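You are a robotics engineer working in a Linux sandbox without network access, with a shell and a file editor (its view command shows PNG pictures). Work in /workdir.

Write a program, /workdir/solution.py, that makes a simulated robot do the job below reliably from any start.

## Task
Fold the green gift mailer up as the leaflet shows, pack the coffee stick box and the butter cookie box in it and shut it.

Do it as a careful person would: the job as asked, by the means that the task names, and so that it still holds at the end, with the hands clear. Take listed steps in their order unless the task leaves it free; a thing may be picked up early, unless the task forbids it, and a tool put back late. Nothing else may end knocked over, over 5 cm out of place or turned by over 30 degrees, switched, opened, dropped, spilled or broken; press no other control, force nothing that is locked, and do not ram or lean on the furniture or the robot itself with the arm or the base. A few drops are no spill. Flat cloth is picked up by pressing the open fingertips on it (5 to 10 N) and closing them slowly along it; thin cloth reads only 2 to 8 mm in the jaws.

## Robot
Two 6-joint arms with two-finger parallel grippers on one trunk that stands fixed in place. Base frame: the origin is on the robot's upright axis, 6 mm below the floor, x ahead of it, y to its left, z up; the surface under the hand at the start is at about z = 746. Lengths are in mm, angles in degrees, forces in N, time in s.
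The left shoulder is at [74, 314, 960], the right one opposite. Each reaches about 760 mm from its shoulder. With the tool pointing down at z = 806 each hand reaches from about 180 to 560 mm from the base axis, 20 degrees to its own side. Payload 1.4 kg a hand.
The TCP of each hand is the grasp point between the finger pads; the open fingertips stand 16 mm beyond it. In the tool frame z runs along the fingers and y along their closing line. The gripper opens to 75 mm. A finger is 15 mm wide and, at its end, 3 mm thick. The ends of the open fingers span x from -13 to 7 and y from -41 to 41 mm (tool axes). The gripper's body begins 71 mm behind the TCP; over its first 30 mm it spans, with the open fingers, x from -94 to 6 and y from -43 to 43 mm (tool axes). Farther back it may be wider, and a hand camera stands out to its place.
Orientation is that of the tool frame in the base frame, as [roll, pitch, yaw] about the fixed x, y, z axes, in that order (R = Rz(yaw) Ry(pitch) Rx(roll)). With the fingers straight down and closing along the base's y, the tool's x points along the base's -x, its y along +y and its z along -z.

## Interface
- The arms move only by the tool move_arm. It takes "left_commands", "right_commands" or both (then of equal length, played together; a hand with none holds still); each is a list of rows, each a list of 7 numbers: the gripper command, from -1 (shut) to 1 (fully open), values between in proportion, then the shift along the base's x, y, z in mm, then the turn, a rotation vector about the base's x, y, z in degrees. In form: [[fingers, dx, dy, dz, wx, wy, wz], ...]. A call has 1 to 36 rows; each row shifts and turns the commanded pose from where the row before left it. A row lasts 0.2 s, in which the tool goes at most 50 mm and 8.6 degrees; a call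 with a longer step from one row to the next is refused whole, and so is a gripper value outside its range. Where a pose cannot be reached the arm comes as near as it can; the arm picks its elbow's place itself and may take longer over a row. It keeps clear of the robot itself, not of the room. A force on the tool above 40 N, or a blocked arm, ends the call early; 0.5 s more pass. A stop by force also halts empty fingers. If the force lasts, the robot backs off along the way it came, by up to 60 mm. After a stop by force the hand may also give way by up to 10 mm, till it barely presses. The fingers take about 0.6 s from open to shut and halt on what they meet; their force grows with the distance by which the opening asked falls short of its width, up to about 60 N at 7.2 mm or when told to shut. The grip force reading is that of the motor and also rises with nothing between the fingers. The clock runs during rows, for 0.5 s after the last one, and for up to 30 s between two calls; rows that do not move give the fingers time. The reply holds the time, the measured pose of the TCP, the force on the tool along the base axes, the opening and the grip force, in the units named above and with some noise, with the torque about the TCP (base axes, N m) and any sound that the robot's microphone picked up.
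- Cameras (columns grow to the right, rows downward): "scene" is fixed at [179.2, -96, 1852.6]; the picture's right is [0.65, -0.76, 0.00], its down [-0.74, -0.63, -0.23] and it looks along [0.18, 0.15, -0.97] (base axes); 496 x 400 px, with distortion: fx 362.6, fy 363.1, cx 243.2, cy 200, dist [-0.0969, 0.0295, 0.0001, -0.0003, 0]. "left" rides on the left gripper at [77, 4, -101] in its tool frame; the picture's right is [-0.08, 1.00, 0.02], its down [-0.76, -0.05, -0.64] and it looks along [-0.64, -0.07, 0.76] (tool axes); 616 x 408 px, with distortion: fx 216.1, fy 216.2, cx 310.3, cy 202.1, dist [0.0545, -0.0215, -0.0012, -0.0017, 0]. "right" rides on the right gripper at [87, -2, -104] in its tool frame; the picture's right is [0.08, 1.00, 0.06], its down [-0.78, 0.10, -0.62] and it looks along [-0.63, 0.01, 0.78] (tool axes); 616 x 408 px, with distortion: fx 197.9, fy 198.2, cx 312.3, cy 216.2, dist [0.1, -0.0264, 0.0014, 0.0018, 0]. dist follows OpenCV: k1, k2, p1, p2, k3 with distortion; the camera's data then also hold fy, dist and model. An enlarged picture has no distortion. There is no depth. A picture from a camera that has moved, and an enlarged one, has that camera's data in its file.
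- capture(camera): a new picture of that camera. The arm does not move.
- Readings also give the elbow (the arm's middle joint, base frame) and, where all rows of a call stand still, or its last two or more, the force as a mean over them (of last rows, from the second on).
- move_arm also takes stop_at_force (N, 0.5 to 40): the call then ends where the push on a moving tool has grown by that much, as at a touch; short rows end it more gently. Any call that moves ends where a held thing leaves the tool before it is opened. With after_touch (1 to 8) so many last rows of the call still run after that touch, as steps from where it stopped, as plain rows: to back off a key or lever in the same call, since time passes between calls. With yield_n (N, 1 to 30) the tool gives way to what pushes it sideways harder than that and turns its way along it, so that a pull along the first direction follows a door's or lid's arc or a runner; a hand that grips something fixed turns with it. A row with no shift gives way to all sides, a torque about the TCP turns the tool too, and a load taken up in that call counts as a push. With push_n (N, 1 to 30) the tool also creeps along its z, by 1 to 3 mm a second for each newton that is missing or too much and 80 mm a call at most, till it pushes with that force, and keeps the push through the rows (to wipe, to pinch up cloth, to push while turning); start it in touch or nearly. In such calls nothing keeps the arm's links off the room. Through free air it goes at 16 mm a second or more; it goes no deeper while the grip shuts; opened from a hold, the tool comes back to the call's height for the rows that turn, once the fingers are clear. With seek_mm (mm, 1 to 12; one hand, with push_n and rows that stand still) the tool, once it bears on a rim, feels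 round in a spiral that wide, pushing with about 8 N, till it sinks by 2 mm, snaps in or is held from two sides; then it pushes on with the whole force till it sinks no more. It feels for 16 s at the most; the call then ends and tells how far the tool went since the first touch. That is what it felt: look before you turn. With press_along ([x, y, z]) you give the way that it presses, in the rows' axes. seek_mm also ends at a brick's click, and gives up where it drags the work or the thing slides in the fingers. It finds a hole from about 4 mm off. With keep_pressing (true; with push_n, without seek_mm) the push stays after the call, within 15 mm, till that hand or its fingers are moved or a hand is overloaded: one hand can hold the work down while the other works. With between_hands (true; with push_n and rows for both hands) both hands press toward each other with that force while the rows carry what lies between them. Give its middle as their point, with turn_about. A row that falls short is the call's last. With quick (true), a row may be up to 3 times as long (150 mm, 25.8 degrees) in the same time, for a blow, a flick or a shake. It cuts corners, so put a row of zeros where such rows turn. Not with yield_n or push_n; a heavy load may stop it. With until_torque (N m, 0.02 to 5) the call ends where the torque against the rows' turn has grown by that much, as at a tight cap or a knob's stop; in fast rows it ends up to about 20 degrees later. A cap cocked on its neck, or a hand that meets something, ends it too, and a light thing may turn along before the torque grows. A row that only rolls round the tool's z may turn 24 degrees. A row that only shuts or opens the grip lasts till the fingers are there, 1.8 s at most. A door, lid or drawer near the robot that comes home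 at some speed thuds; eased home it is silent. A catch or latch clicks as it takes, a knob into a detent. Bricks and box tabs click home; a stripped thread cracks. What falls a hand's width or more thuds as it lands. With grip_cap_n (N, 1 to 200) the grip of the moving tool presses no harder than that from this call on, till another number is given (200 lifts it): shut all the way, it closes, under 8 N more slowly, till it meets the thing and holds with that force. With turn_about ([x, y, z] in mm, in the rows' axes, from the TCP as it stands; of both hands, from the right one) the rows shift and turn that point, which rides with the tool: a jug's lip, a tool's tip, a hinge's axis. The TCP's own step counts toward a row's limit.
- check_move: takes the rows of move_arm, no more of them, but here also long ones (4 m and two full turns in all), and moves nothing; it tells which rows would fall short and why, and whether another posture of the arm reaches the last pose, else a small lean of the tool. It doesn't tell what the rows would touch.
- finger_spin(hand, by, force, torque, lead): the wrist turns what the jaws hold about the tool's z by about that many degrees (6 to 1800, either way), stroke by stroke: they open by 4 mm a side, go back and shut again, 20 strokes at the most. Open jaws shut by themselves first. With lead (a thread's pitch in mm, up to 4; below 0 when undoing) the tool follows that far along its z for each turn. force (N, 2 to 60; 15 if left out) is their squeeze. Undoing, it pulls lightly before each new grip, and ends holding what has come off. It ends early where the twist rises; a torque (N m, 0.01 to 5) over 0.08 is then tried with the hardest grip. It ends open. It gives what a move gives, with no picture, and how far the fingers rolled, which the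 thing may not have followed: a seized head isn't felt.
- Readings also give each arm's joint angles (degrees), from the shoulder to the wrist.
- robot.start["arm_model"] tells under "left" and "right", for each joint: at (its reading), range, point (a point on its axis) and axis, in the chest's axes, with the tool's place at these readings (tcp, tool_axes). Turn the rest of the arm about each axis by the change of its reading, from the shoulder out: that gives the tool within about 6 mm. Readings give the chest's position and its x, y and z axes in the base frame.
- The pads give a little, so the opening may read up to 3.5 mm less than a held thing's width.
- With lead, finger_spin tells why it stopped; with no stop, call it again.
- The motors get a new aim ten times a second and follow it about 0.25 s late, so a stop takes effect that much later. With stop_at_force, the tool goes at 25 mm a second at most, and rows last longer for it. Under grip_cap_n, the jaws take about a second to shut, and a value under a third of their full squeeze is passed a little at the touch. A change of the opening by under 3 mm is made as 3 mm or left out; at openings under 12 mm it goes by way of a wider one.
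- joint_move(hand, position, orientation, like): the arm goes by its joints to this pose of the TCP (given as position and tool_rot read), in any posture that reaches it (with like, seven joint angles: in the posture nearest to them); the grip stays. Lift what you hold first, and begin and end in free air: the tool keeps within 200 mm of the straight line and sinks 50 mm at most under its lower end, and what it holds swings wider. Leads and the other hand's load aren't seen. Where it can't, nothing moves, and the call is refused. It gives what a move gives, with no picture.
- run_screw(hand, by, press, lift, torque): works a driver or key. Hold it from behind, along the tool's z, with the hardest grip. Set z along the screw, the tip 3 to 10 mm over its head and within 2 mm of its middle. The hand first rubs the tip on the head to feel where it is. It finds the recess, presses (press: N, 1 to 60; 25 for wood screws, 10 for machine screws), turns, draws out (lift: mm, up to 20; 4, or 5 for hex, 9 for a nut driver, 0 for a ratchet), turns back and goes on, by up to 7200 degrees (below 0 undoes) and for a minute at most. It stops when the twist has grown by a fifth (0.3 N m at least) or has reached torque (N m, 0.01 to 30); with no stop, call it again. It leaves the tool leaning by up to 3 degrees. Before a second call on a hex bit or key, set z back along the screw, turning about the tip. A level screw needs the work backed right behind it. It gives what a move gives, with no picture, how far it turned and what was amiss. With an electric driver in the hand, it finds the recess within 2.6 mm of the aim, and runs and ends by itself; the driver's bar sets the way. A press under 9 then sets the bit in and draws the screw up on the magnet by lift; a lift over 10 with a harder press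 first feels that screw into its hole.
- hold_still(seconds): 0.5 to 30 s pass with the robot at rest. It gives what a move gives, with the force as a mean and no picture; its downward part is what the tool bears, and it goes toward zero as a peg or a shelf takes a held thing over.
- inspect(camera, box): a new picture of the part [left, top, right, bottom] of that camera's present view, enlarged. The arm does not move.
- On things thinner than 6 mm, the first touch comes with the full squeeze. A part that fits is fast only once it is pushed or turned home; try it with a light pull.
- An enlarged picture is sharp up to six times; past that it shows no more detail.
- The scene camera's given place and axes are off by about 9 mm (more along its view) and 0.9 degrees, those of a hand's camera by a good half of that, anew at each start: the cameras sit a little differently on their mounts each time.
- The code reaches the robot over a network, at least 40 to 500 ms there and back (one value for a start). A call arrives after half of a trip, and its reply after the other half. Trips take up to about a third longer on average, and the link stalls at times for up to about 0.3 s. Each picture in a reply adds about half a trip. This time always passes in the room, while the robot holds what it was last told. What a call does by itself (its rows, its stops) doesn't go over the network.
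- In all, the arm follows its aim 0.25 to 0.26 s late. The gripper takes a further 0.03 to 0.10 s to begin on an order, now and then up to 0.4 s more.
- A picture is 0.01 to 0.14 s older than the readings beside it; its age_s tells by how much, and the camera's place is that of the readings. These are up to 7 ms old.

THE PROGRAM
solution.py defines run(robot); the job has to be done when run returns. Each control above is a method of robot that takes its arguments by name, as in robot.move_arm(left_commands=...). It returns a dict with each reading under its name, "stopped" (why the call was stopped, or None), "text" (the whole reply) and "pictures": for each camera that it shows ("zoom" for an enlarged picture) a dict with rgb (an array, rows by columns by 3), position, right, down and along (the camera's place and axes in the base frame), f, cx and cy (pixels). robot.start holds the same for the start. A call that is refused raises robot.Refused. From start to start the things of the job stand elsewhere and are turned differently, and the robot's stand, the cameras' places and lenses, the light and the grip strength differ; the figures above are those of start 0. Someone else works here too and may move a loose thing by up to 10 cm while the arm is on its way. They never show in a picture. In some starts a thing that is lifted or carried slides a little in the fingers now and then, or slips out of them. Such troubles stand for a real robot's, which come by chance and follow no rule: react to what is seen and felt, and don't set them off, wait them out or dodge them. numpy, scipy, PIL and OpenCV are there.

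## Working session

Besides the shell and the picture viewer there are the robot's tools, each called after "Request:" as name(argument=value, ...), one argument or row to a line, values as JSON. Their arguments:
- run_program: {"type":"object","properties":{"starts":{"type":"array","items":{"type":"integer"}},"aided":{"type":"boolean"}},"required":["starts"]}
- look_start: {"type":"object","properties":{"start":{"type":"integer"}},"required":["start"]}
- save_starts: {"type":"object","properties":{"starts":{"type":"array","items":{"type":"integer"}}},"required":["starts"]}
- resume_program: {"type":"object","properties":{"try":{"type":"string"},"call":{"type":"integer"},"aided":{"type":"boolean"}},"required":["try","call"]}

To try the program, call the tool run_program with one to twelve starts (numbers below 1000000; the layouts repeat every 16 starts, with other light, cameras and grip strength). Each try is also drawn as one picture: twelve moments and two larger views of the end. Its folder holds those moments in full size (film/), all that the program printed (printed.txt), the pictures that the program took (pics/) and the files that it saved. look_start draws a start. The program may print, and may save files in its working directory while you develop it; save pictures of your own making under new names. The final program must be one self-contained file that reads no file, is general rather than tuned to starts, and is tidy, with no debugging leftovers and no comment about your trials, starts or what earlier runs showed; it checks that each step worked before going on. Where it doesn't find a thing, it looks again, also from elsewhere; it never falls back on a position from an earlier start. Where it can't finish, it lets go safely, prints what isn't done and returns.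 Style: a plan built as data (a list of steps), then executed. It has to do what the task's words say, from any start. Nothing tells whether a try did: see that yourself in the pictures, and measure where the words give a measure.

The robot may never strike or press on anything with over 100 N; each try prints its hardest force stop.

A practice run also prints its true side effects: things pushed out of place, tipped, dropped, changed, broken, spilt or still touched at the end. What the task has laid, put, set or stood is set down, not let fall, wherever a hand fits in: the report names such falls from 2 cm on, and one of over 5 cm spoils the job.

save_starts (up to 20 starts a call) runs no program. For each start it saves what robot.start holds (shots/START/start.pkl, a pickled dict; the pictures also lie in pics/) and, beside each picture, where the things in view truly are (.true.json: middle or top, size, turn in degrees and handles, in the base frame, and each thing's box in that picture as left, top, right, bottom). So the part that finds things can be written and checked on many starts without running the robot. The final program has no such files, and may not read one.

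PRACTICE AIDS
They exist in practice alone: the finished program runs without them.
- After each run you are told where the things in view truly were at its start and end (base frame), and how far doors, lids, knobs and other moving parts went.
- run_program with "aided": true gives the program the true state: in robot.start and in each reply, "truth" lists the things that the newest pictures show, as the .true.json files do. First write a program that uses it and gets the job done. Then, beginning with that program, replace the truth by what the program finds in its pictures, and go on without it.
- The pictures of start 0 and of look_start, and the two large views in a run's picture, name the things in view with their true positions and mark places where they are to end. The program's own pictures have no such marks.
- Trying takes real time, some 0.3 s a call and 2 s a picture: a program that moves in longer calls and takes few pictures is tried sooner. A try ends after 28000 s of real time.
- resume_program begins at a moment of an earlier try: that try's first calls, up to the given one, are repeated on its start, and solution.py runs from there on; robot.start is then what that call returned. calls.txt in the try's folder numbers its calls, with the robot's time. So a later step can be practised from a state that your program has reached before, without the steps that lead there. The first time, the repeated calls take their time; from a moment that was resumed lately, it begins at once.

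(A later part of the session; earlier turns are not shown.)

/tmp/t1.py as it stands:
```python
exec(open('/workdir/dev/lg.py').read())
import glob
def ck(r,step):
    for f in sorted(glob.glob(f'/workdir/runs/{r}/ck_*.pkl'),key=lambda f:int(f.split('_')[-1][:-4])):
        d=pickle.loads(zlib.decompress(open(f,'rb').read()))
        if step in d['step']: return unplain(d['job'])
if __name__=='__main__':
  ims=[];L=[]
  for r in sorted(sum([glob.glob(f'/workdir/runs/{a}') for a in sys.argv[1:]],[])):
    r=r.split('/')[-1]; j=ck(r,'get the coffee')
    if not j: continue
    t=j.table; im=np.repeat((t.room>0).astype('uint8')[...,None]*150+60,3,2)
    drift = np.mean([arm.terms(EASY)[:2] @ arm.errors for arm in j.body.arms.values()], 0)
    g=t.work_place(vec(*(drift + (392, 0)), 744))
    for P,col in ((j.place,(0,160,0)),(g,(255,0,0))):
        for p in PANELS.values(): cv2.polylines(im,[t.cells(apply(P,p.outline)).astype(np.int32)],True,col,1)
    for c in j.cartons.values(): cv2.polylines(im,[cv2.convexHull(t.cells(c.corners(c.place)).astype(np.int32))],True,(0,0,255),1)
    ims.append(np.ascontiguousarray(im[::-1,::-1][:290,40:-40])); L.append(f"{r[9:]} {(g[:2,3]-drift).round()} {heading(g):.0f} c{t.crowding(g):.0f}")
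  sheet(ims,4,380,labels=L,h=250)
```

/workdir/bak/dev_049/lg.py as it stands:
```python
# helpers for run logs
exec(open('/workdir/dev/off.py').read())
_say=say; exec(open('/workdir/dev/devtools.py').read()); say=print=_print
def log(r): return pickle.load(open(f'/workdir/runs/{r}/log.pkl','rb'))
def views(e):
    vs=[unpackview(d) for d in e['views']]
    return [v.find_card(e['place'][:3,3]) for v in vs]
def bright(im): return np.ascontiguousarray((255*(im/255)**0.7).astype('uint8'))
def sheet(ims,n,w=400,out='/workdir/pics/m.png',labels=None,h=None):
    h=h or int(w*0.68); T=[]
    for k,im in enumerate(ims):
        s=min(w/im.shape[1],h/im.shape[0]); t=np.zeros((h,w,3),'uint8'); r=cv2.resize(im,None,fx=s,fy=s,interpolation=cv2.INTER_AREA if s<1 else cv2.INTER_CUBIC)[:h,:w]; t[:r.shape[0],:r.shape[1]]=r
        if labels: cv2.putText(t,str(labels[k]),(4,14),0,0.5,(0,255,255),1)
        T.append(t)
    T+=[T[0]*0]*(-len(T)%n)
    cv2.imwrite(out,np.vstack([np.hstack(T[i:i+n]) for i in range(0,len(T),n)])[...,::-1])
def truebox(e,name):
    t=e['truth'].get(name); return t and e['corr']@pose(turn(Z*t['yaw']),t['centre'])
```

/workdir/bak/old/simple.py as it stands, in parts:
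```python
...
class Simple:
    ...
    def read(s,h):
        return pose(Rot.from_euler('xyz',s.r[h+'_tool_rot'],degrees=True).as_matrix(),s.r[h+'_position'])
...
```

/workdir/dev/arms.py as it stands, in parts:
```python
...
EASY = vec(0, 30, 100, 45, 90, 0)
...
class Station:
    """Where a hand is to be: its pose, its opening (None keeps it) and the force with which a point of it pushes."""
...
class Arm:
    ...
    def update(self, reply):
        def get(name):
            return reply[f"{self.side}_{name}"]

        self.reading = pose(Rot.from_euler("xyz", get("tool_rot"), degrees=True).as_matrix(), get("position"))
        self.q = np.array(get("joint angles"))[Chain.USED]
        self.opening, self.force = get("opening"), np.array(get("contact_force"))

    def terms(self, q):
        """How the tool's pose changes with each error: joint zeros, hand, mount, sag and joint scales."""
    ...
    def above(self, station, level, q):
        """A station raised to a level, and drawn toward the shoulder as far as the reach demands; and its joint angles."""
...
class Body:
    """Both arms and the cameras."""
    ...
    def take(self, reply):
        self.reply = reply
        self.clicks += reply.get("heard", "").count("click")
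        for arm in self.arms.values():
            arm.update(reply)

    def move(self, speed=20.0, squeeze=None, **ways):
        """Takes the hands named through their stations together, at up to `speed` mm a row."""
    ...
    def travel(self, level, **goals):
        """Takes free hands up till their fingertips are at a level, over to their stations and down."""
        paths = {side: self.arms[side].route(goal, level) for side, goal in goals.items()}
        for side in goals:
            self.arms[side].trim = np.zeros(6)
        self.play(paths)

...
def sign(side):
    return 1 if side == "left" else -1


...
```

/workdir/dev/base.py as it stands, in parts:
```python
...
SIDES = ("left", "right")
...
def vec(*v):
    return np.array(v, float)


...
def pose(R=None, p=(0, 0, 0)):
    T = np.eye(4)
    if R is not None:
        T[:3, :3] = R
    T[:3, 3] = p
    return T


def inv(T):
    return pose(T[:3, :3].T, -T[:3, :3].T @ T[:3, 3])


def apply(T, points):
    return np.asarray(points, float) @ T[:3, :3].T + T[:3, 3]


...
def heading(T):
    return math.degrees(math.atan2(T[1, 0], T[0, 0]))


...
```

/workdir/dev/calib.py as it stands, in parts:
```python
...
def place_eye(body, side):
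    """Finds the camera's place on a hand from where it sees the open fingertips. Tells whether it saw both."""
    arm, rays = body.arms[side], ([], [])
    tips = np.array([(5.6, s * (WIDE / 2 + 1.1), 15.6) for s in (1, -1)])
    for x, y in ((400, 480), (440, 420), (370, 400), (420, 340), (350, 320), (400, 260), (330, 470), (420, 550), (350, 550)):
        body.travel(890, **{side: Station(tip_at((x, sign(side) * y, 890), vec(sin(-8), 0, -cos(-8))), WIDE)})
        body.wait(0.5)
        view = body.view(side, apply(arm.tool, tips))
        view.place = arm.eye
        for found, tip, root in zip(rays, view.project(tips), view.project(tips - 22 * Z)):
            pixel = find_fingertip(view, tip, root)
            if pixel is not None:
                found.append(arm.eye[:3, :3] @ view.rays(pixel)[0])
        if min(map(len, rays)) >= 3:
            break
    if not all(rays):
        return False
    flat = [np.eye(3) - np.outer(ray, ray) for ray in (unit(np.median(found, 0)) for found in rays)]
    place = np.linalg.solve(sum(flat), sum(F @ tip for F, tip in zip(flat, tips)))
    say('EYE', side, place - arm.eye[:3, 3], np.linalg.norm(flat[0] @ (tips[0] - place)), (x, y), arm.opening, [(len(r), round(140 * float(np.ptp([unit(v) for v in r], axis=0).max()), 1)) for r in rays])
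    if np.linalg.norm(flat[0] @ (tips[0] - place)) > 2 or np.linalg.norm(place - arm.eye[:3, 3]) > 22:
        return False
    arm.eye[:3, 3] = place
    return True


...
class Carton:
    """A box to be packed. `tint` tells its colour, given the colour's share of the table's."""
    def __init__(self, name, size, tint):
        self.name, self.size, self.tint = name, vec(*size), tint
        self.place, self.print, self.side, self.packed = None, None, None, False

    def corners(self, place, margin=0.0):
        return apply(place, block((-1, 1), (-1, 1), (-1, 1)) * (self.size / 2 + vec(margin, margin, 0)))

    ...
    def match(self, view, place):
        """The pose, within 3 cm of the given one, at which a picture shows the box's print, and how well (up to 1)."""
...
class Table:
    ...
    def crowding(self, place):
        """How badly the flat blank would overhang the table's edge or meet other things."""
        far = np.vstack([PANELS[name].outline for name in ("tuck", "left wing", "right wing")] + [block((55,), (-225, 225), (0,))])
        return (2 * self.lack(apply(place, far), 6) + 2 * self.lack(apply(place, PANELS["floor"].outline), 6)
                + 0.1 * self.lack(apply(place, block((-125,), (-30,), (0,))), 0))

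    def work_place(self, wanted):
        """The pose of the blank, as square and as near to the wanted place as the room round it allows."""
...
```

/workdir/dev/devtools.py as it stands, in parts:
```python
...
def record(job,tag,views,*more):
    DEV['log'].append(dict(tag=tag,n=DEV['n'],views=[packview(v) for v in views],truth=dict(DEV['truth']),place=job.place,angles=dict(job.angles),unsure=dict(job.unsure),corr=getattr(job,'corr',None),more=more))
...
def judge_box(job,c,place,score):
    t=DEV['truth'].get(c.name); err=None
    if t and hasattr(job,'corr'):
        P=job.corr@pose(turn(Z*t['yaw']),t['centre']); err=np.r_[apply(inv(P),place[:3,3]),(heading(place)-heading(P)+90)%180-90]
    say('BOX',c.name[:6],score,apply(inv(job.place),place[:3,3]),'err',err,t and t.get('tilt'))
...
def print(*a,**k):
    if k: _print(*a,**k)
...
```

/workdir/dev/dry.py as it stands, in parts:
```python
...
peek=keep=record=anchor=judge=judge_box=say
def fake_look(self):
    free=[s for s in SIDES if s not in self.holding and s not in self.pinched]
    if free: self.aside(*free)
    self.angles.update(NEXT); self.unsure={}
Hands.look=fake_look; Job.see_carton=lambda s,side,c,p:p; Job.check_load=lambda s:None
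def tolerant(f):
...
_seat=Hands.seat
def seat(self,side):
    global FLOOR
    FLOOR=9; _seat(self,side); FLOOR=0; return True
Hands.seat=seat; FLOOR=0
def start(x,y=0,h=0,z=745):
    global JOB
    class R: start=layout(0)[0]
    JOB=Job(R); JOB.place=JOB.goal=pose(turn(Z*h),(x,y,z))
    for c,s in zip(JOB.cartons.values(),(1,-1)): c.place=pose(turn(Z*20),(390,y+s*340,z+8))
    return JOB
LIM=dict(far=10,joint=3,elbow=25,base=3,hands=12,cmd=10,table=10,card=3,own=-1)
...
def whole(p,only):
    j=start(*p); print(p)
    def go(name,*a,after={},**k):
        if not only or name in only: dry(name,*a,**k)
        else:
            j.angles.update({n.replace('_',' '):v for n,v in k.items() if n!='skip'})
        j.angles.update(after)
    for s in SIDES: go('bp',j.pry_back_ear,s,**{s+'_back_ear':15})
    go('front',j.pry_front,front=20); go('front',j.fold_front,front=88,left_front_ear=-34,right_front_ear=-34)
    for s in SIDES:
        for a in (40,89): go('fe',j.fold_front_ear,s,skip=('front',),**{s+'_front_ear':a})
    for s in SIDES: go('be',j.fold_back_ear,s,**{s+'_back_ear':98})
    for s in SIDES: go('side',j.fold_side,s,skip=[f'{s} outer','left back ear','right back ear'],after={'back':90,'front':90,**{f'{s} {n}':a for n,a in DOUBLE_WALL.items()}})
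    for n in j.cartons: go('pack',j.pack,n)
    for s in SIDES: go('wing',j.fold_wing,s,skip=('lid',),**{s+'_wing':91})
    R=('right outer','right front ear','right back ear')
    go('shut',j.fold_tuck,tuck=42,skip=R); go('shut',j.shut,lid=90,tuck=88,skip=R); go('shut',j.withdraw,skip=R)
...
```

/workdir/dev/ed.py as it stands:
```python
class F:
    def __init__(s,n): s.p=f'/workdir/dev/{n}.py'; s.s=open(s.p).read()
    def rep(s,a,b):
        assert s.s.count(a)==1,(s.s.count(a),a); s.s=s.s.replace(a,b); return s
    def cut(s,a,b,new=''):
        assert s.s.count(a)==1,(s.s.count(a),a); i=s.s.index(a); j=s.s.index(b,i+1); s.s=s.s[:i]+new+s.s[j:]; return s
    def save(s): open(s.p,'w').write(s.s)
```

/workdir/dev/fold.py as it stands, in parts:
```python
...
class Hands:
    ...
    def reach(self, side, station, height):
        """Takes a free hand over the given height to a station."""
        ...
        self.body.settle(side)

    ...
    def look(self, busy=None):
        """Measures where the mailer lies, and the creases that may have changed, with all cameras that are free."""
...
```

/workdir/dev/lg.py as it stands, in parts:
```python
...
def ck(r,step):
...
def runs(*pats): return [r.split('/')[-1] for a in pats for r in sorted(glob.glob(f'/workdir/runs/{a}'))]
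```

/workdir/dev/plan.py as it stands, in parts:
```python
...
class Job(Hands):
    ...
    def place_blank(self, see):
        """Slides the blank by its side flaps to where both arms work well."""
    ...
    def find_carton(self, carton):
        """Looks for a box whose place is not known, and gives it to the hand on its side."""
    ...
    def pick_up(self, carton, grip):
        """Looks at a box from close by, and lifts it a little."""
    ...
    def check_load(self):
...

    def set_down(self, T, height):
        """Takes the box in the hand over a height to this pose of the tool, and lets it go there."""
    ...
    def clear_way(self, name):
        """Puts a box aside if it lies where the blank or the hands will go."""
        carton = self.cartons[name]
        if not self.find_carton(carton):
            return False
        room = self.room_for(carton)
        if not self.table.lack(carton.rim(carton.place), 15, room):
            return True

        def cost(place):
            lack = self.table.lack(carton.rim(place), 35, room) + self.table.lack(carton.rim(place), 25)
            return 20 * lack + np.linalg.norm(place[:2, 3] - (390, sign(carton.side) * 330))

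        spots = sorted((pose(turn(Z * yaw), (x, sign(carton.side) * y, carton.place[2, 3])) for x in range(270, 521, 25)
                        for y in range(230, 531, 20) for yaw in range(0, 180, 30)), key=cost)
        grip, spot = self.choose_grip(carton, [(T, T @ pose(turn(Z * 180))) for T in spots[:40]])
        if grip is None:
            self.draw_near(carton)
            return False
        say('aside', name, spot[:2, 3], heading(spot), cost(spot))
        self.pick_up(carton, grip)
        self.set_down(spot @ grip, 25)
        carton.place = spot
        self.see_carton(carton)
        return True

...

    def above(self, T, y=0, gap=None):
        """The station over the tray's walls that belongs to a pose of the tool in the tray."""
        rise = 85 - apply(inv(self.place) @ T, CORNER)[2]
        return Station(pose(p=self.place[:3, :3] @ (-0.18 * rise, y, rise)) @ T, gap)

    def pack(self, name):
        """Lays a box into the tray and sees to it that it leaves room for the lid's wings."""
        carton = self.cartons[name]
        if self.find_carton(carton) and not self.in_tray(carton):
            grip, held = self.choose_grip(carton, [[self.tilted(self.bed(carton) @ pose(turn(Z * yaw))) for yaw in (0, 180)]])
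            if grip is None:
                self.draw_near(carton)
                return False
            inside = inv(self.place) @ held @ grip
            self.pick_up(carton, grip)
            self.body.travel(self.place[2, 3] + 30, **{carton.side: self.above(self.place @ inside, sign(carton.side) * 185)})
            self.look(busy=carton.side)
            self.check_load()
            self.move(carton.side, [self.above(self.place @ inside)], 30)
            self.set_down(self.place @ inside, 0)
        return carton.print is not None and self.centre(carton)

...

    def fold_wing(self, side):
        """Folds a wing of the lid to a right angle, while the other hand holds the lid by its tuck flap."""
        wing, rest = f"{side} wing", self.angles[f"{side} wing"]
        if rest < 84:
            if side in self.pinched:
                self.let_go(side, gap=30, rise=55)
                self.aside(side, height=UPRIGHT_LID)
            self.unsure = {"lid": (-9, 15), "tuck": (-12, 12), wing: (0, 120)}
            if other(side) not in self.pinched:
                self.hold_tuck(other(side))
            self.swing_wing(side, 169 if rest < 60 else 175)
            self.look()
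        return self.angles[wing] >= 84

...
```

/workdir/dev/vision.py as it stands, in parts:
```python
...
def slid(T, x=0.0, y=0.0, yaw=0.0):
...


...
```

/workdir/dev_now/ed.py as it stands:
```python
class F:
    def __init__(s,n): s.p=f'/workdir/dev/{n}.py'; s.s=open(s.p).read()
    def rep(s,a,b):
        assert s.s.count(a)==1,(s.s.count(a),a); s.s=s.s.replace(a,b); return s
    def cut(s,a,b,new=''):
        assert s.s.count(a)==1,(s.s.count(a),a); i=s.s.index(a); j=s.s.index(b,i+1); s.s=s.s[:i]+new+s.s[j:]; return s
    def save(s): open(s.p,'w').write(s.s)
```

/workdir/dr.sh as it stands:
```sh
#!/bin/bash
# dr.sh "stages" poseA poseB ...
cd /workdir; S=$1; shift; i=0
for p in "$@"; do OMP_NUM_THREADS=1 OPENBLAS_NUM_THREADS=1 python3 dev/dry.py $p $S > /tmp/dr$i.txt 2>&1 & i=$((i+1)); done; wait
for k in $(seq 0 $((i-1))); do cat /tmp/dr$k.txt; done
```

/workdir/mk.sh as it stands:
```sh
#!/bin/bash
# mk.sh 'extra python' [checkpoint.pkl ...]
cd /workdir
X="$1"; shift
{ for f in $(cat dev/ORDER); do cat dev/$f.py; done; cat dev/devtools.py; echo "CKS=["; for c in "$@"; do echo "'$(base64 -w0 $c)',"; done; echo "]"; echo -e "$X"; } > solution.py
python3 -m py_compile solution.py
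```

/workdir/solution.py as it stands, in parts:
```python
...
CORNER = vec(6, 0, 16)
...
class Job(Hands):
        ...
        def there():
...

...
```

```bash
cd /workdir && python3 - <<'E'
exec(open('/workdir/dev/ed.py').read())
f=F('plan')
f.cut('            inside = inv(self.place) @ held @ grip','    def fold_wing(','''            carton.inside = inv(self.place) @ held @ grip
            self.pick_up(carton, grip)
            self.body.travel(self.place[2, 3] + 30, **{carton.side: self.above(carton, 185)})
            self.look(busy=carton.side)
            self.check_load()
            self.move(carton.side, [self.above(carton, 185), self.above(carton, 0)], 30)
            self.set_down(self.place @ carton.inside, 83)
        elif carton.inside is not None:
            self.reach(carton.side, self.above(carton, 230, 60), 100)
        return carton.inside is not None and self.centre(carton)

    def centre(self, carton):
        """Looks at a box in the tray, and moves it to the middle unless it lies there."""
        bed, inside = self.bed(carton), self.place @ carton.inside
        self.move(carton.side, [self.above(carton, 0)])
        view = self.body.view(carton.side)
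        place, score = carton.match(view, bed)
        record(self, 'carton', [view], carton.name, bed)  # dev
        judge_box(self, carton, place, score)  # dev
        carton.place = place if score > 0.48 else None
        carton.packed = score > 0.48 and np.abs(carton.corners(inv(self.place) @ place)[:, 1]).max() < 69.5
        if carton.place is not None and not carton.packed:
            off = (*(place - bed)[:2, 3], (heading(place) - heading(bed) + 90) % 180 - 90)
            self.take(carton, slid(bed, *off) @ inv(bed) @ inside, 60)
            self.set_down(inside, 0)
        self.move(carton.side, [self.above(carton, 0), self.above(carton, 230)], 30)
        self.unsure = {"lid": (-9, 15)}
        return self.look() and carton.packed

''')
f.cut('    def above(self, T, y=0','    def pack(','''    def above(self, carton, out, gap=None):
        """The station in which a box's hand clears the tray's walls, so far out to its own side."""
        shift = self.place[:3, :3] @ (-16, sign(carton.side) * out, 88 - apply(carton.inside, CORNER)[2])
        return Station(pose(p=shift) @ self.place @ carton.inside, gap)

''')
f.rep('''        carton = self.cartons[name]
        if self.find_carton(carton) and not''','''        carton = self.cartons[name]
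        carton.packed = False
        if self.find_carton(carton) and not''')
f.save()
F('calib').rep("self.place, self.print, self.side, self.packed = None, None, None, False","self.place = self.print = self.side = self.inside = None\n        self.packed = False").rep("(440, 420), (370, 400)","(420, 420), (370, 400)").save()
F('arms').rep("> 195","> 185").save()
f=F('dry')
f.rep("self.angles.update(NEXT); self.unsure={}","self.angles.update(NEXT); self.unsure={}; return True")
f.rep("def fake_look(self):\n    free=[s for s in SIDES if","def fake_look(self,busy=None):\n    free=[s for s in SIDES if s!=busy and")
f.rep("Job.see_carton=lambda s,side,c,p:p;","Job.see_carton=lambda s,c:None; Body.view=lambda *a:None; Carton.match=lambda s,v,p:(p,1);")
f.rep("    return JOB","    JOB.best=pose(p=(max(x,392),0,z)); JOB.table=t=object.__new__(Table); t.shape=(320,520); t.room=np.full(t.shape,99,np.float32)\n    return JOB")
f.rep("    for s in SIDES: go('side'","    j.place=slid(j.place,-9,0,0); go('slide',j.place_blank,fake_look); j.place=j.goal\n    for s in SIDES: go('side'")
f.rep("    for n in j.cartons:","    go('tray',j.place_tray,skip=('right outer','right front ear','right back ear'))\n    for n in j.cartons:")
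f.rep("FLOOR=9; _seat(self,side)","FLOOR=9; self.body.arms[side].opening=9\n    try: _seat(self,side)\n    except Trouble: self.body.clicks=2; _seat(self,side)\n    pass")
f.save()
E
./dr.sh "bp front fe be slide side tray pack wing shut" 360,84,6 440,10,0; python3 /tmp/t1.py '049*'; python3 - <<'E'
exec(open('/workdir/dev/lg.py').read())
for r in runs('049*','048_start7'):
    j=ck(r,'get the coffee'); t=time.time()
    drift = np.mean([arm.terms(EASY)[:2] @ arm.errors for arm in j.body.arms.values()], 0)
    g=j.table.work_place(vec(*(drift + (392, 0)), 744)); print(r,g[:2,3]-drift,round(heading(g)),round(j.table.crowding(g),1),round(time.time()-t,1))
E
```

```text
(360, 84, 6)
  side: base 3 (l:pinch/seat); card 0 (l:follow/curl fing-left front ear)
  side: card 0 (l:hold_wall/fold_side rail-lid)
  tray: card 0 (r:hold_wall/place_tray rail-lid)
  pack: card 0 (l:set_down/pack fing-front)
(440, 10, 0)
  side: card 0 (l:follow/curl fing-left front ear)
  side: card 0 (l:hold_wall/fold_side rail-lid)
  tray: card 0 (r:let_go/place_tray rail-lid)
  pack: card 0 (l:set_down/pack fing-front)
049_start0 [412.   0.] 1 2.3 0.1
049_start11 [432.   9.] 3 6.0 0.1
049_start12 [392.   0.] 0 0.0 0.1
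049_start2 [378.   0.] 1 0.0 0.1
049_start3 [410.  11.] 0 1.3 0.1
049_start34 [378. -30.] 0 0.0 0.1
049_start4 [360.  71.] 4 0.0 0.1
049_start9 [392.   0.] 0 0.0 0.1
048_start7 [440.  13.] 0 5.8 0.1
```

```bash
cd /workdir
./mk.sh 'MAX_TROUBLE=3' && rm -rf bak/dev_050 && cp -r dev bak/dev_050
```

```text
(no output)
```

Request:
run_program(
  starts=[49,52,53,54,55,56,58,59,61,62,63],
  aided=true,
)

```text
start 49: the program ran to its end; ended at 1236 s after 796 calls; force stops 0; side effects: none; picture: runs/050_start49/film.png
truly, at the start (base frame, mm): green gift mailer middle [332.0, 165.0, 749.0], turned -98.0 degrees; coffee stick box middle [378.0, 493.0, 757.0], turned -121.0 degrees; green gift mailer inside top [336.0, 165.0, 750.0], turned -98.0 degrees; butter cookie box middle [423.0, -135.0, 757.0], turned 26.0 degrees; yellow station plug middle [569.0, -303.0, 752.0], turned 100.0 degrees; purple station plug middle [575.0, -337.0, 752.0], turned 100.0 degrees; red station plug middle [563.0, -269.0, 752.0], turned 100.0 degrees; green gift mailer left inner wall middle [357.0, 353.0, 749.0], turned to 0.0 degrees (shut 90.0, open 0.0); blue station plug middle [391.0, 685.0, 752.0], turned -80.0 degrees; green gift mailer left front ear middle [263.0, 284.0, 749.0], turned to -0.0 degrees (shut 90.0, open 0.0); green station plug middle [428.0, 642.0, 753.0], turned 142.0 degrees; green gift mailer left wall top middle [353.0, 319.0, 749.0], turned to 0.0 degrees (shut 90.0, open 0.0); green gift mailer left outer wall middle [348.0, 284.0, 749.0], turned to -0.0 degrees (shut 90.0, open 0.0); green gift mailer right inner wall middle [308.0, -22.0, 749.0], turned to 0.0 degrees (shut 90.0, open 0.0); green gift mailer right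 wall top middle [312.0, 12.0, 749.0], turned to 0.0 degrees (shut 90.0, open 0.0); green gift mailer front wall middle [248.0, 177.0, 749.0], turned to 0.0 degrees (shut 90.0, open 0.0)
truly, at the end (base frame, mm): green gift mailer middle [453.0, -81.0, 785.0], turned -59.0 degrees; coffee stick box middle [378.0, 493.0, 757.0], turned -121.0 degrees; green gift mailer inside top [456.0, -79.0, 784.0], turned -59.0 degrees; butter cookie box middle [393.0, -328.0, 757.0], turned 1.0 degrees; green gift mailer left wall top middle [412.0, 49.0, 821.0], turned to 36.6 degrees (shut 90.0, open 0.0); green gift mailer left inner wall middle [436.0, 32.0, 833.0], turned to 72.3 degrees (shut 90.0, open 0.0); green gift mailer left back ear middle [468.0, 28.0, 772.0], turned to 89.3 degrees (shut 90.0, open 0.0); green gift mailer left outer wall middle [409.0, 21.0, 802.0], turned to 45.8 degrees (shut 90.0, open 0.0); green gift mailer left lid wing middle [534.0, 85.0, 749.0], turned to 0.3 degrees (shut 90.0, open 0.0); green gift mailer left front ear middle [401.0, -5.0, 836.0], turned to 74.0 degrees (shut 90.0, open 0.0); green gift mailer back wall middle [514.0, -44.0, 749.0], turned to 42.3 degrees (shut 90.0, open 0.0); green gift mailer lid middle [586.0, -1.0, 749.0], turned to -0.0 degrees (shut 90.0, open 0.0); green gift mailer front wall middle [432.0, -94.0, 849.0], turned to 77.1 degrees (shut 90.0, open 0.0); green gift mailer tuck flap middle [654.0, 41.0, 749.0], turned to 0.4 degrees (shut 90.0, open 0.0); green gift mailer right back ear middle [558.0, -120.0, 773.0], turned to 82.2 degrees (shut 90.0, open 0.0); green gift mailer right front ear middle [493.0, -155.0, 836.0], turned to 91.8 degrees (shut 90.0, open 0.0)
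truly, parts that move: green gift mailer left inner wall turns from 90 (shut) to 0 (open) degrees: 0 at the start, 0 to 124.1 on the way, 72.3 at the end; green gift mailer left front ear turns from 90 (shut) to 0 (open) degrees: -0 at the start, -11.6 to 156.9 on the way, 74 at the end; green gift mailer left wall top turns from 90 (shut) to 0 (open) degrees: 0 at the start, -0.1 to 70.5 on the way, 36.6 at the end; green gift mailer left outer wall turns from 90 (shut) to 0 (open) degrees: -0 at the start, -0 to 90.9 on the way, 45.8 at the end; green gift mailer right inner wall turns from 90 (shut) to 0 (open) degrees: 0 at the start, 0 to 1.1 on the way, 1.1 at the end; green gift mailer right wall top turns from 90 (shut) to 0 (open) degrees: 0 at the start, -0.1 to 1.1 on the way, 1 at the end; green gift mailer front wall turns from 90 (shut) to 0 (open) degrees: 0 at the start, 0 to 139.9 on the way, 77.1 at the end; green gift mailer left back ear turns from 90 (shut) to 0 (open) degrees: 0 at the start, 0 to 172 on the way, 89.3 at the end

start 52: the program ran to its end; ended at 778 s after 649 calls; force stops 1, the hardest at 63 N; side effects: none; picture: runs/050_start52/film.png
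truly, at the start (base frame, mm): green gift mailer middle [328.0, 38.0, 740.0], turned -90.0 degrees; coffee stick box middle [492.0, 309.0, 748.0], turned 90.0 degrees; green gift mailer inside top [332.0, 38.0, 742.0], turned -90.0 degrees; butter cookie box middle [367.0, -337.0, 748.0], turned 21.0 degrees; green gift mailer right wall top middle [329.0, -117.0, 740.0], turned to 0.0 degrees (shut 90.0, open 0.0); green gift mailer right inner wall middle [329.0, -151.0, 740.0], turned to 0.0 degrees (shut 90.0, open 0.0); green gift mailer right outer wall middle [329.0, -82.0, 740.0], turned to -0.0 degrees (shut 90.0, open 0.0); green gift mailer right front ear middle [244.0, -71.0, 740.0], turned to -0.0 degrees (shut 90.0, open 0.0); green gift mailer right back ear middle [413.0, -70.0, 740.0], turned to 0.0 degrees (shut 90.0, open 0.0); green gift mailer front wall middle [243.0, 38.0, 740.0], turned to 0.0 degrees (shut 90.0, open 0.0); green gift mailer back wall middle [414.0, 38.0, 740.0], turned to -0.0 degrees (shut 90.0, open 0.0); green gift mailer right lid wing middle [498.0, -62.0, 740.0], turned to 0.0 degrees (shut 90.0, open 0.0); green gift mailer lid middle [498.0, 38.0, 740.0], turned to -0.0 degrees (shut 90.0, open 0.0); green station plug middle [553.0, 442.0, 745.0], turned -99.0 degrees; blue station plug middle [586.0, 533.0, 744.0], turned -156.0 degrees; green gift mailer left front ear middle [244.0, 147.0, 740.0], turned to -0.0 degrees (shut 90.0, open 0.0)
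truly, at the end (base frame, mm): green gift mailer middle [433.0, 17.0, 776.0], turned -46.0 degrees; coffee stick box middle [492.0, 309.0, 748.0], turned 90.0 degrees; green gift mailer inside top [436.0, 20.0, 775.0], turned -46.0 degrees; butter cookie box middle [367.0, -337.0, 748.0], turned 21.0 degrees; green gift mailer right front ear middle [489.0, -46.0, 824.0], turned to 90.9 degrees (shut 90.0, open 0.0); green gift mailer right inner wall middle [565.0, -118.0, 777.0], turned to 0.1 degrees (shut 90.0, open 0.0); green gift mailer right wall top middle [541.0, -94.0, 777.0], turned to -0.1 degrees (shut 90.0, open 0.0); green gift mailer right outer wall middle [517.0, -69.0, 777.0], turned to 0.2 degrees (shut 90.0, open 0.0); green gift mailer left inner wall middle [374.0, 158.0, 839.0], turned to 1.4 degrees (shut 90.0, open 0.0); green gift mailer front wall middle [417.0, 1.0, 838.0], turned to 82.8 degrees (shut 90.0, open 0.0); green gift mailer left wall top middle [368.0, 134.0, 815.0], turned to 17.1 degrees (shut 90.0, open 0.0); green station plug middle [553.0, 442.0, 745.0], turned -99.0 degrees; green gift mailer left lid wing middle [476.0, 198.0, 741.0], turned to 0.3 degrees (shut 90.0, open 0.0); green gift mailer right back ear middle [541.0, 7.0, 765.0], turned to 96.8 degrees (shut 90.0, open 0.0); green gift mailer left outer wall middle [369.0, 106.0, 794.0], turned to 50.6 degrees (shut 90.0, open 0.0); gift mailer leaflet middle [718.0, -120.0, 872.0], turned -107.0 degrees
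truly, parts that move: green gift mailer right wall top turns from 90 (shut) to 0 (open) degrees: 0 at the start, -0.1 to 0 on the way, -0.1 at the end; green gift mailer right inner wall turns from 90 (shut) to 0 (open) degrees: 0 at the start, 0 to 0.1 on the way, 0.1 at the end; green gift mailer right outer wall turns from 90 (shut) to 0 (open) degrees: -0 at the start, -0.1 to 6.4 on the way, 0.2 at the end; green gift mailer right front ear turns from 90 (shut) to 0 (open) degrees: -0 at the start, -63 to 157.2 on the way, 90.9 at the end; green gift mailer right back ear turns from 90 (shut) to 0 (open) degrees: 0 at the start, 0 to 172 on the way, 96.8 at the end; green gift mailer front wall turns from 90 (shut) to 0 (open) degrees: 0 at the start, 0 to 156.4 on the way, 82.8 at the end; green gift mailer back wall turns from 90 (shut) to 0 (open) degrees: -0 at the start, -0 to 88.8 on the way, 40.6 at the end; green gift mailer right lid wing turns from 90 (shut) to 0 (open) degrees: 0 at the start, 0 to 0.5 on the way, 0.5 at the end

start 53: the program ran to its end; ended at 1346 s after 912 calls; force stops 0; side effects: butter cookie box was let fall 5 cm into its place; picture: runs/050_start53/film.png
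truly, at the start (base frame, mm): green gift mailer middle [351.0, 111.0, 746.0], turned -69.0 degrees; coffee stick box middle [424.0, 396.0, 754.0], turned 29.0 degrees; green gift mailer inside top [355.0, 113.0, 748.0], turned -69.0 degrees; butter cookie box middle [546.0, -198.0, 754.0], turned 129.0 degrees; green station plug middle [421.0, 545.0, 751.0], turned -82.0 degrees; blue station plug middle [409.0, 595.0, 750.0], turned -107.0 degrees; green gift mailer left inner wall middle [282.0, 288.0, 746.0], turned to 0.0 degrees (shut 90.0, open 0.0); green gift mailer left wall top middle [295.0, 256.0, 746.0], turned to 0.0 degrees (shut 90.0, open 0.0); red station plug middle [622.0, -346.0, 750.0], turned 103.0 degrees; yellow station plug middle [631.0, -380.0, 750.0], turned 103.0 degrees; purple station plug middle [639.0, -414.0, 750.0], turned 103.0 degrees; green gift mailer left outer wall middle [307.0, 223.0, 746.0], turned to -0.0 degrees (shut 90.0, open 0.0); green gift mailer right inner wall middle [420.0, -65.0, 746.0], turned to 0.0 degrees (shut 90.0, open 0.0); green gift mailer left back ear middle [390.0, 243.0, 746.0], turned to 0.0 degrees (shut 90.0, open 0.0); green gift mailer left front ear middle [233.0, 182.0, 746.0], turned to -0.0 degrees (shut 90.0, open 0.0); green gift mailer right front ear middle [312.0, -20.0, 746.0], turned to -0.0 degrees (shut 90.0, open 0.0)
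truly, at the end (base frame, mm): green gift mailer middle [473.0, 167.0, 800.0], turned -150.0 degrees; green gift mailer inside top [474.0, 166.0, 796.0], turned -150.0 degrees; butter cookie box middle [377.0, 19.0, 754.0], turned -115.0 degrees; green gift mailer right wall top middle [431.0, 70.0, 800.0], turned to 81.7 degrees (shut 90.0, open 0.0); green gift mailer right outer wall middle [412.0, 96.0, 800.0], turned to 89.6 degrees (shut 90.0, open 0.0); green gift mailer right front ear middle [415.0, 98.0, 831.0], turned to 89.5 degrees (shut 90.0, open 0.0); green gift mailer right inner wall middle [419.0, 98.0, 800.0], turned to 97.6 degrees (shut 90.0, open 0.0); green gift mailer right back ear middle [414.0, 99.0, 770.0], turned to 89.5 degrees (shut 90.0, open 0.0); green gift mailer right lid wing middle [444.0, 17.0, 747.0], turned to 0.3 degrees (shut 90.0, open 0.0); green gift mailer front wall middle [489.0, 140.0, 854.0], turned to 89.6 degrees (shut 90.0, open 0.0); green gift mailer back wall middle [489.0, 140.0, 746.0], turned to 90.2 degrees (shut 90.0, open 0.0); green gift mailer lid middle [531.0, 67.0, 747.0], turned to 0.2 degrees (shut 90.0, open 0.0); green gift mailer tuck flap middle [571.0, -2.0, 747.0], turned to 0.4 degrees (shut 90.0, open 0.0); green gift mailer left inner wall middle [560.0, 179.0, 800.0], turned to 98.3 degrees (shut 90.0, open 0.0); green gift mailer left outer wall middle [566.0, 184.0, 800.0], turned to 89.6 degrees (shut 90.0, open 0.0); green gift mailer left lid wing middle [618.0, 117.0, 747.0], turned to 0.4 degrees (shut 90.0, open 0.0)
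truly, parts that move: green gift mailer left inner wall turns from 90 (shut) to 0 (open) degrees: 0 at the start, 0 to 106 on the way, 98.3 at the end; green gift mailer left wall top turns from 90 (shut) to 0 (open) degrees: 0 at the start, -0.1 to 95.3 on the way, 81 at the end; green gift mailer left outer wall turns from 90 (shut) to 0 (open) degrees: -0 at the start, -0.1 to 90.6 on the way, 89.6 at the end; green gift mailer right inner wall turns from 90 (shut) to 0 (open) degrees: 0 at the start, 0 to 104.9 on the way, 97.6 at the end; green gift mailer left back ear turns from 90 (shut) to 0 (open) degrees: 0 at the start, 0 to 172 on the way, 89.7 at the end; green gift mailer left front ear turns from 90 (shut) to 0 (open) degrees: -0 at the start, -69.3 to 157.9 on the way, 89.5 at the end; green gift mailer right front ear turns from 90 (shut) to 0 (open) degrees: -0 at the start, -69.3 to 156.4 on the way, 89.5 at the end; green gift mailer left lid wing turns from 90 (shut) to 0 (open) degrees: 0 at the start, 0 to 0.9 on the way, 0.4 at the end

start 54: the program ran to its end; ended at 1077 s after 846 calls; force stops 0; side effects: none; picture: runs/050_start54/film.png
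truly, at the start (base frame, mm): green gift mailer middle [420.0, 94.0, 749.0], turned -83.0 degrees; coffee stick box middle [431.0, 354.0, 757.0], turned 154.0 degrees; green gift mailer inside top [424.0, 94.0, 750.0], turned -83.0 degrees; butter cookie box middle [316.0, -341.0, 757.0], turned 35.0 degrees; green gift mailer left front ear middle [324.0, 191.0, 749.0], turned to -0.0 degrees (shut 90.0, open 0.0); green gift mailer left outer wall middle [406.0, 213.0, 749.0], turned to -0.0 degrees (shut 90.0, open 0.0); green gift mailer left wall top middle [402.0, 247.0, 749.0], turned to 0.0 degrees (shut 90.0, open 0.0); green gift mailer front wall middle [336.0, 83.0, 749.0], turned to 0.0 degrees (shut 90.0, open 0.0); green gift mailer left inner wall middle [397.0, 281.0, 749.0], turned to 0.0 degrees (shut 90.0, open 0.0); green gift mailer left back ear middle [491.0, 212.0, 749.0], turned to 0.0 degrees (shut 90.0, open 0.0); green gift mailer right front ear middle [350.0, -24.0, 749.0], turned to -0.0 degrees (shut 90.0, open 0.0); green gift mailer back wall middle [505.0, 104.0, 749.0], turned to -0.0 degrees (shut 90.0, open 0.0); green gift mailer right wall top middle [439.0, -60.0, 749.0], turned to 0.0 degrees (shut 90.0, open 0.0); green gift mailer right outer wall middle [435.0, -25.0, 749.0], turned to -0.0 degrees (shut 90.0, open 0.0); green gift mailer right inner wall middle [443.0, -94.0, 749.0], turned to 0.0 degrees (shut 90.0, open 0.0); green gift mailer left lid wing middle [577.0, 214.0, 749.0], turned to 0.0 degrees (shut 90.0, open 0.0)
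truly, at the end (base frame, mm): green gift mailer middle [392.0, 1.0, 749.0], turned -91.0 degrees; purple station plug middle [351.0, -533.0, 753.0], turned 77.0 degrees; yellow station plug middle [359.0, -499.0, 753.0], turned 77.0 degrees; red station plug middle [367.0, -465.0, 753.0], turned 77.0 degrees; green station plug middle [578.0, 445.0, 753.0], turned -106.0 degrees; blue station plug middle [586.0, 479.0, 753.0], turned -103.0 degrees; green gift mailer left wall top middle [394.0, 86.0, 812.0], turned to 81.7 degrees (shut 90.0, open 0.0); green gift mailer left outer wall middle [394.0, 90.0, 780.0], turned to 89.6 degrees (shut 90.0, open 0.0); green gift mailer left inner wall middle [394.0, 82.0, 782.0], turned to 97.6 degrees (shut 90.0, open 0.0); green gift mailer left lid wing middle [393.0, 76.0, 789.0], turned to 93.9 degrees (shut 90.0, open 0.0)
truly, parts that move: green gift mailer left front ear turns from 90 (shut) to 0 (open) degrees: -0 at the start, -72.9 to 156.6 on the way, 89.5 at the end; green gift mailer left outer wall turns from 90 (shut) to 0 (open) degrees: -0 at the start, -0 to 90.5 on the way, 89.6 at the end; green gift mailer left wall top turns from 90 (shut) to 0 (open) degrees: 0 at the start, -0.1 to 98.6 on the way, 81.7 at the end; green gift mailer front wall turns from 90 (shut) to 0 (open) degrees: 0 at the start, 0 to 159.6 on the way, 89.4 at the end; green gift mailer left inner wall turns from 90 (shut) to 0 (open) degrees: 0 at the start, 0 to 106.9 on the way, 97.6 at the end; green gift mailer left back ear turns from 90 (shut) to 0 (open) degrees: 0 at the start, 0 to 172 on the way, 89.6 at the end; green gift mailer right front ear turns from 90 (shut) to 0 (open) degrees: -0 at the start, -72.9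 to 156.7 on the way, 89.7 at the end; green gift mailer back wall turns from 90 (shut) to 0 (open) degrees: -0 at the start, -0 to 91.2 on the way, 90.9 at the end

start 55: the program ran to its end; ended at 1330 s after 909 calls; force stops 0; side effects: none; picture: runs/050_start55/film.png
truly, at the start (base frame, mm): green gift mailer middle [476.0, 193.0, 747.0], turned -77.0 degrees; coffee stick box middle [549.0, 512.0, 755.0], turned 91.0 degrees; green gift mailer inside top [480.0, 194.0, 748.0], turned -77.0 degrees; butter cookie box middle [535.0, -143.0, 755.0], turned -154.0 degrees; green gift mailer left front ear middle [370.0, 280.0, 747.0], turned to -0.0 degrees (shut 90.0, open 0.0); green gift mailer left inner wall middle [435.0, 377.0, 747.0], turned to 0.0 degrees (shut 90.0, open 0.0); green gift mailer left wall top middle [442.0, 344.0, 747.0], turned to 0.0 degrees (shut 90.0, open 0.0); green gift mailer left outer wall middle [450.0, 310.0, 747.0], turned to -0.0 degrees (shut 90.0, open 0.0); green gift mailer front wall middle [393.0, 174.0, 747.0], turned to 0.0 degrees (shut 90.0, open 0.0); green gift mailer left back ear middle [534.0, 317.0, 747.0], turned to 0.0 degrees (shut 90.0, open 0.0); green gift mailer back wall middle [560.0, 212.0, 747.0], turned to -0.0 degrees (shut 90.0, open 0.0); green gift mailer right front ear middle [418.0, 68.0, 747.0], turned to -0.0 degrees (shut 90.0, open 0.0); green gift mailer left lid wing middle [620.0, 328.0, 747.0], turned to 0.0 degrees (shut 90.0, open 0.0); green gift mailer right outer wall middle [502.0, 76.0, 747.0], turned to -0.0 degrees (shut 90.0, open 0.0); green gift mailer lid middle [641.0, 230.0, 747.0], turned to -0.0 degrees (shut 90.0, open 0.0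); yellow station plug middle [690.0, -316.0, 750.0], turned 98.0 degrees
truly, at the end (base frame, mm): green gift mailer middle [437.0, 12.0, 747.0], turned -88.0 degrees; coffee stick box middle [447.0, 13.0, 758.0], turned -89.0 degrees; green station plug middle [579.0, 611.0, 750.0], turned 127.0 degrees; blue station plug middle [552.0, 724.0, 750.0], turned -99.0 degrees; green gift mailer left wall top middle [434.0, 97.0, 810.0], turned to 83.5 degrees (shut 90.0, open 0.0); green gift mailer left outer wall middle [434.0, 100.0, 778.0], turned to 89.6 degrees (shut 90.0, open 0.0); green gift mailer left inner wall middle [434.0, 93.0, 779.0], turned to 95.8 degrees (shut 90.0, open 0.0); green gift mailer left lid wing middle [433.0, 87.0, 789.0], turned to 94.4 degrees (shut 90.0, open 0.0)
truly, parts that move: green gift mailer left front ear turns from 90 (shut) to 0 (open) degrees: -0 at the start, -70 to 155.8 on the way, 89.5 at the end; green gift mailer left inner wall turns from 90 (shut) to 0 (open) degrees: 0 at the start, 0 to 109.4 on the way, 95.8 at the end; green gift mailer left wall top turns from 90 (shut) to 0 (open) degrees: 0 at the start, -0.1 to 98.9 on the way, 83.5 at the end; green gift mailer left outer wall turns from 90 (shut) to 0 (open) degrees: -0 at the start, -0 to 90.5 on the way, 89.6 at the end; green gift mailer front wall turns from 90 (shut) to 0 (open) degrees: 0 at the start, 0 to 158.7 on the way, 89.3 at the end; green gift mailer left back ear turns from 90 (shut) to 0 (open) degrees: 0 at the start, 0 to 172 on the way, 89.5 at the end; green gift mailer back wall turns from 90 (shut) to 0 (open) degrees: -0 at the start, -0 to 91.2 on the way, 91.1 at the end; green gift mailer right front ear turns from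 90 (shut) to 0 (open) degrees: -0 at the start, -70 to 157.5 on the way, 89.5 at the end

start 56: the program ran to its end; ended at 162 s after 114 calls; force stops 0; side effects: none; picture: runs/050_start56/film.png
truly, at the start (base frame, mm): green gift mailer middle [474.0, 123.0, 734.0], turned -90.0 degrees; coffee stick box middle [491.0, 416.0, 742.0], turned -50.0 degrees; green gift mailer inside top [478.0, 123.0, 735.0], turned -90.0 degrees; butter cookie box middle [354.0, -275.0, 742.0], turned 48.0 degrees; green gift mailer right front ear middle [391.0, 14.0, 734.0], turned to -0.0 degrees (shut 90.0, open 0.0); green gift mailer right inner wall middle [475.0, -66.0, 734.0], turned to 0.0 degrees (shut 90.0, open 0.0); green gift mailer right wall top middle [475.0, -32.0, 734.0], turned to 0.0 degrees (shut 90.0, open 0.0); green gift mailer right outer wall middle [475.0, 3.0, 734.0], turned to -0.0 degrees (shut 90.0, open 0.0); green gift mailer front wall middle [389.0, 123.0, 734.0], turned to 0.0 degrees (shut 90.0, open 0.0); green gift mailer right back ear middle [559.0, 15.0, 734.0], turned to 0.0 degrees (shut 90.0, open 0.0); green gift mailer back wall middle [560.0, 124.0, 734.0], turned to -0.0 degrees (shut 90.0, open 0.0); green gift mailer left front ear middle [390.0, 231.0, 734.0], turned to -0.0 degrees (shut 90.0, open 0.0); green gift mailer right lid wing middle [645.0, 24.0, 734.0], turned to 0.0 degrees (shut 90.0, open 0.0); green gift mailer left outer wall middle [474.0, 243.0, 734.0], turned to -0.0 degrees (shut 90.0, open 0.0); green gift mailer left inner wall middle [474.0, 312.0, 734.0], turned to 0.0 degrees (shut 90.0, open 0.0); green gift mailer left wall top middle [474.0, 278.0, 734.0], turned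 to 0.0 degrees (shut 90.0, open 0.0)
truly, at the end (base frame, mm): green gift mailer middle [474.0, 123.0, 734.0], turned -90.0 degrees; coffee stick box middle [491.0, 416.0, 742.0], turned -50.0 degrees; green gift mailer inside top [478.0, 123.0, 735.0], turned -90.0 degrees; butter cookie box middle [354.0, -275.0, 742.0], turned 48.0 degrees; purple station plug middle [525.0, -482.0, 738.0], turned 88.0 degrees; yellow station plug middle [527.0, -447.0, 738.0], turned 88.0 degrees; red station plug middle [528.0, -412.0, 738.0], turned 88.0 degrees; green gift mailer left inner wall middle [474.0, 312.0, 734.0], turned to 0.0 degrees (shut 90.0, open 0.0); green gift mailer left front ear middle [390.0, 231.0, 734.0], turned to -0.0 degrees (shut 90.0, open 0.0); green gift mailer left wall top middle [474.0, 278.0, 734.0], turned to 0.0 degrees (shut 90.0, open 0.0); green station plug middle [581.0, 491.0, 738.0], turned 95.0 degrees; green gift mailer left outer wall middle [474.0, 243.0, 734.0], turned to -0.0 degrees (shut 90.0, open 0.0); blue station plug middle [581.0, 624.0, 738.0], turned -124.0 degrees
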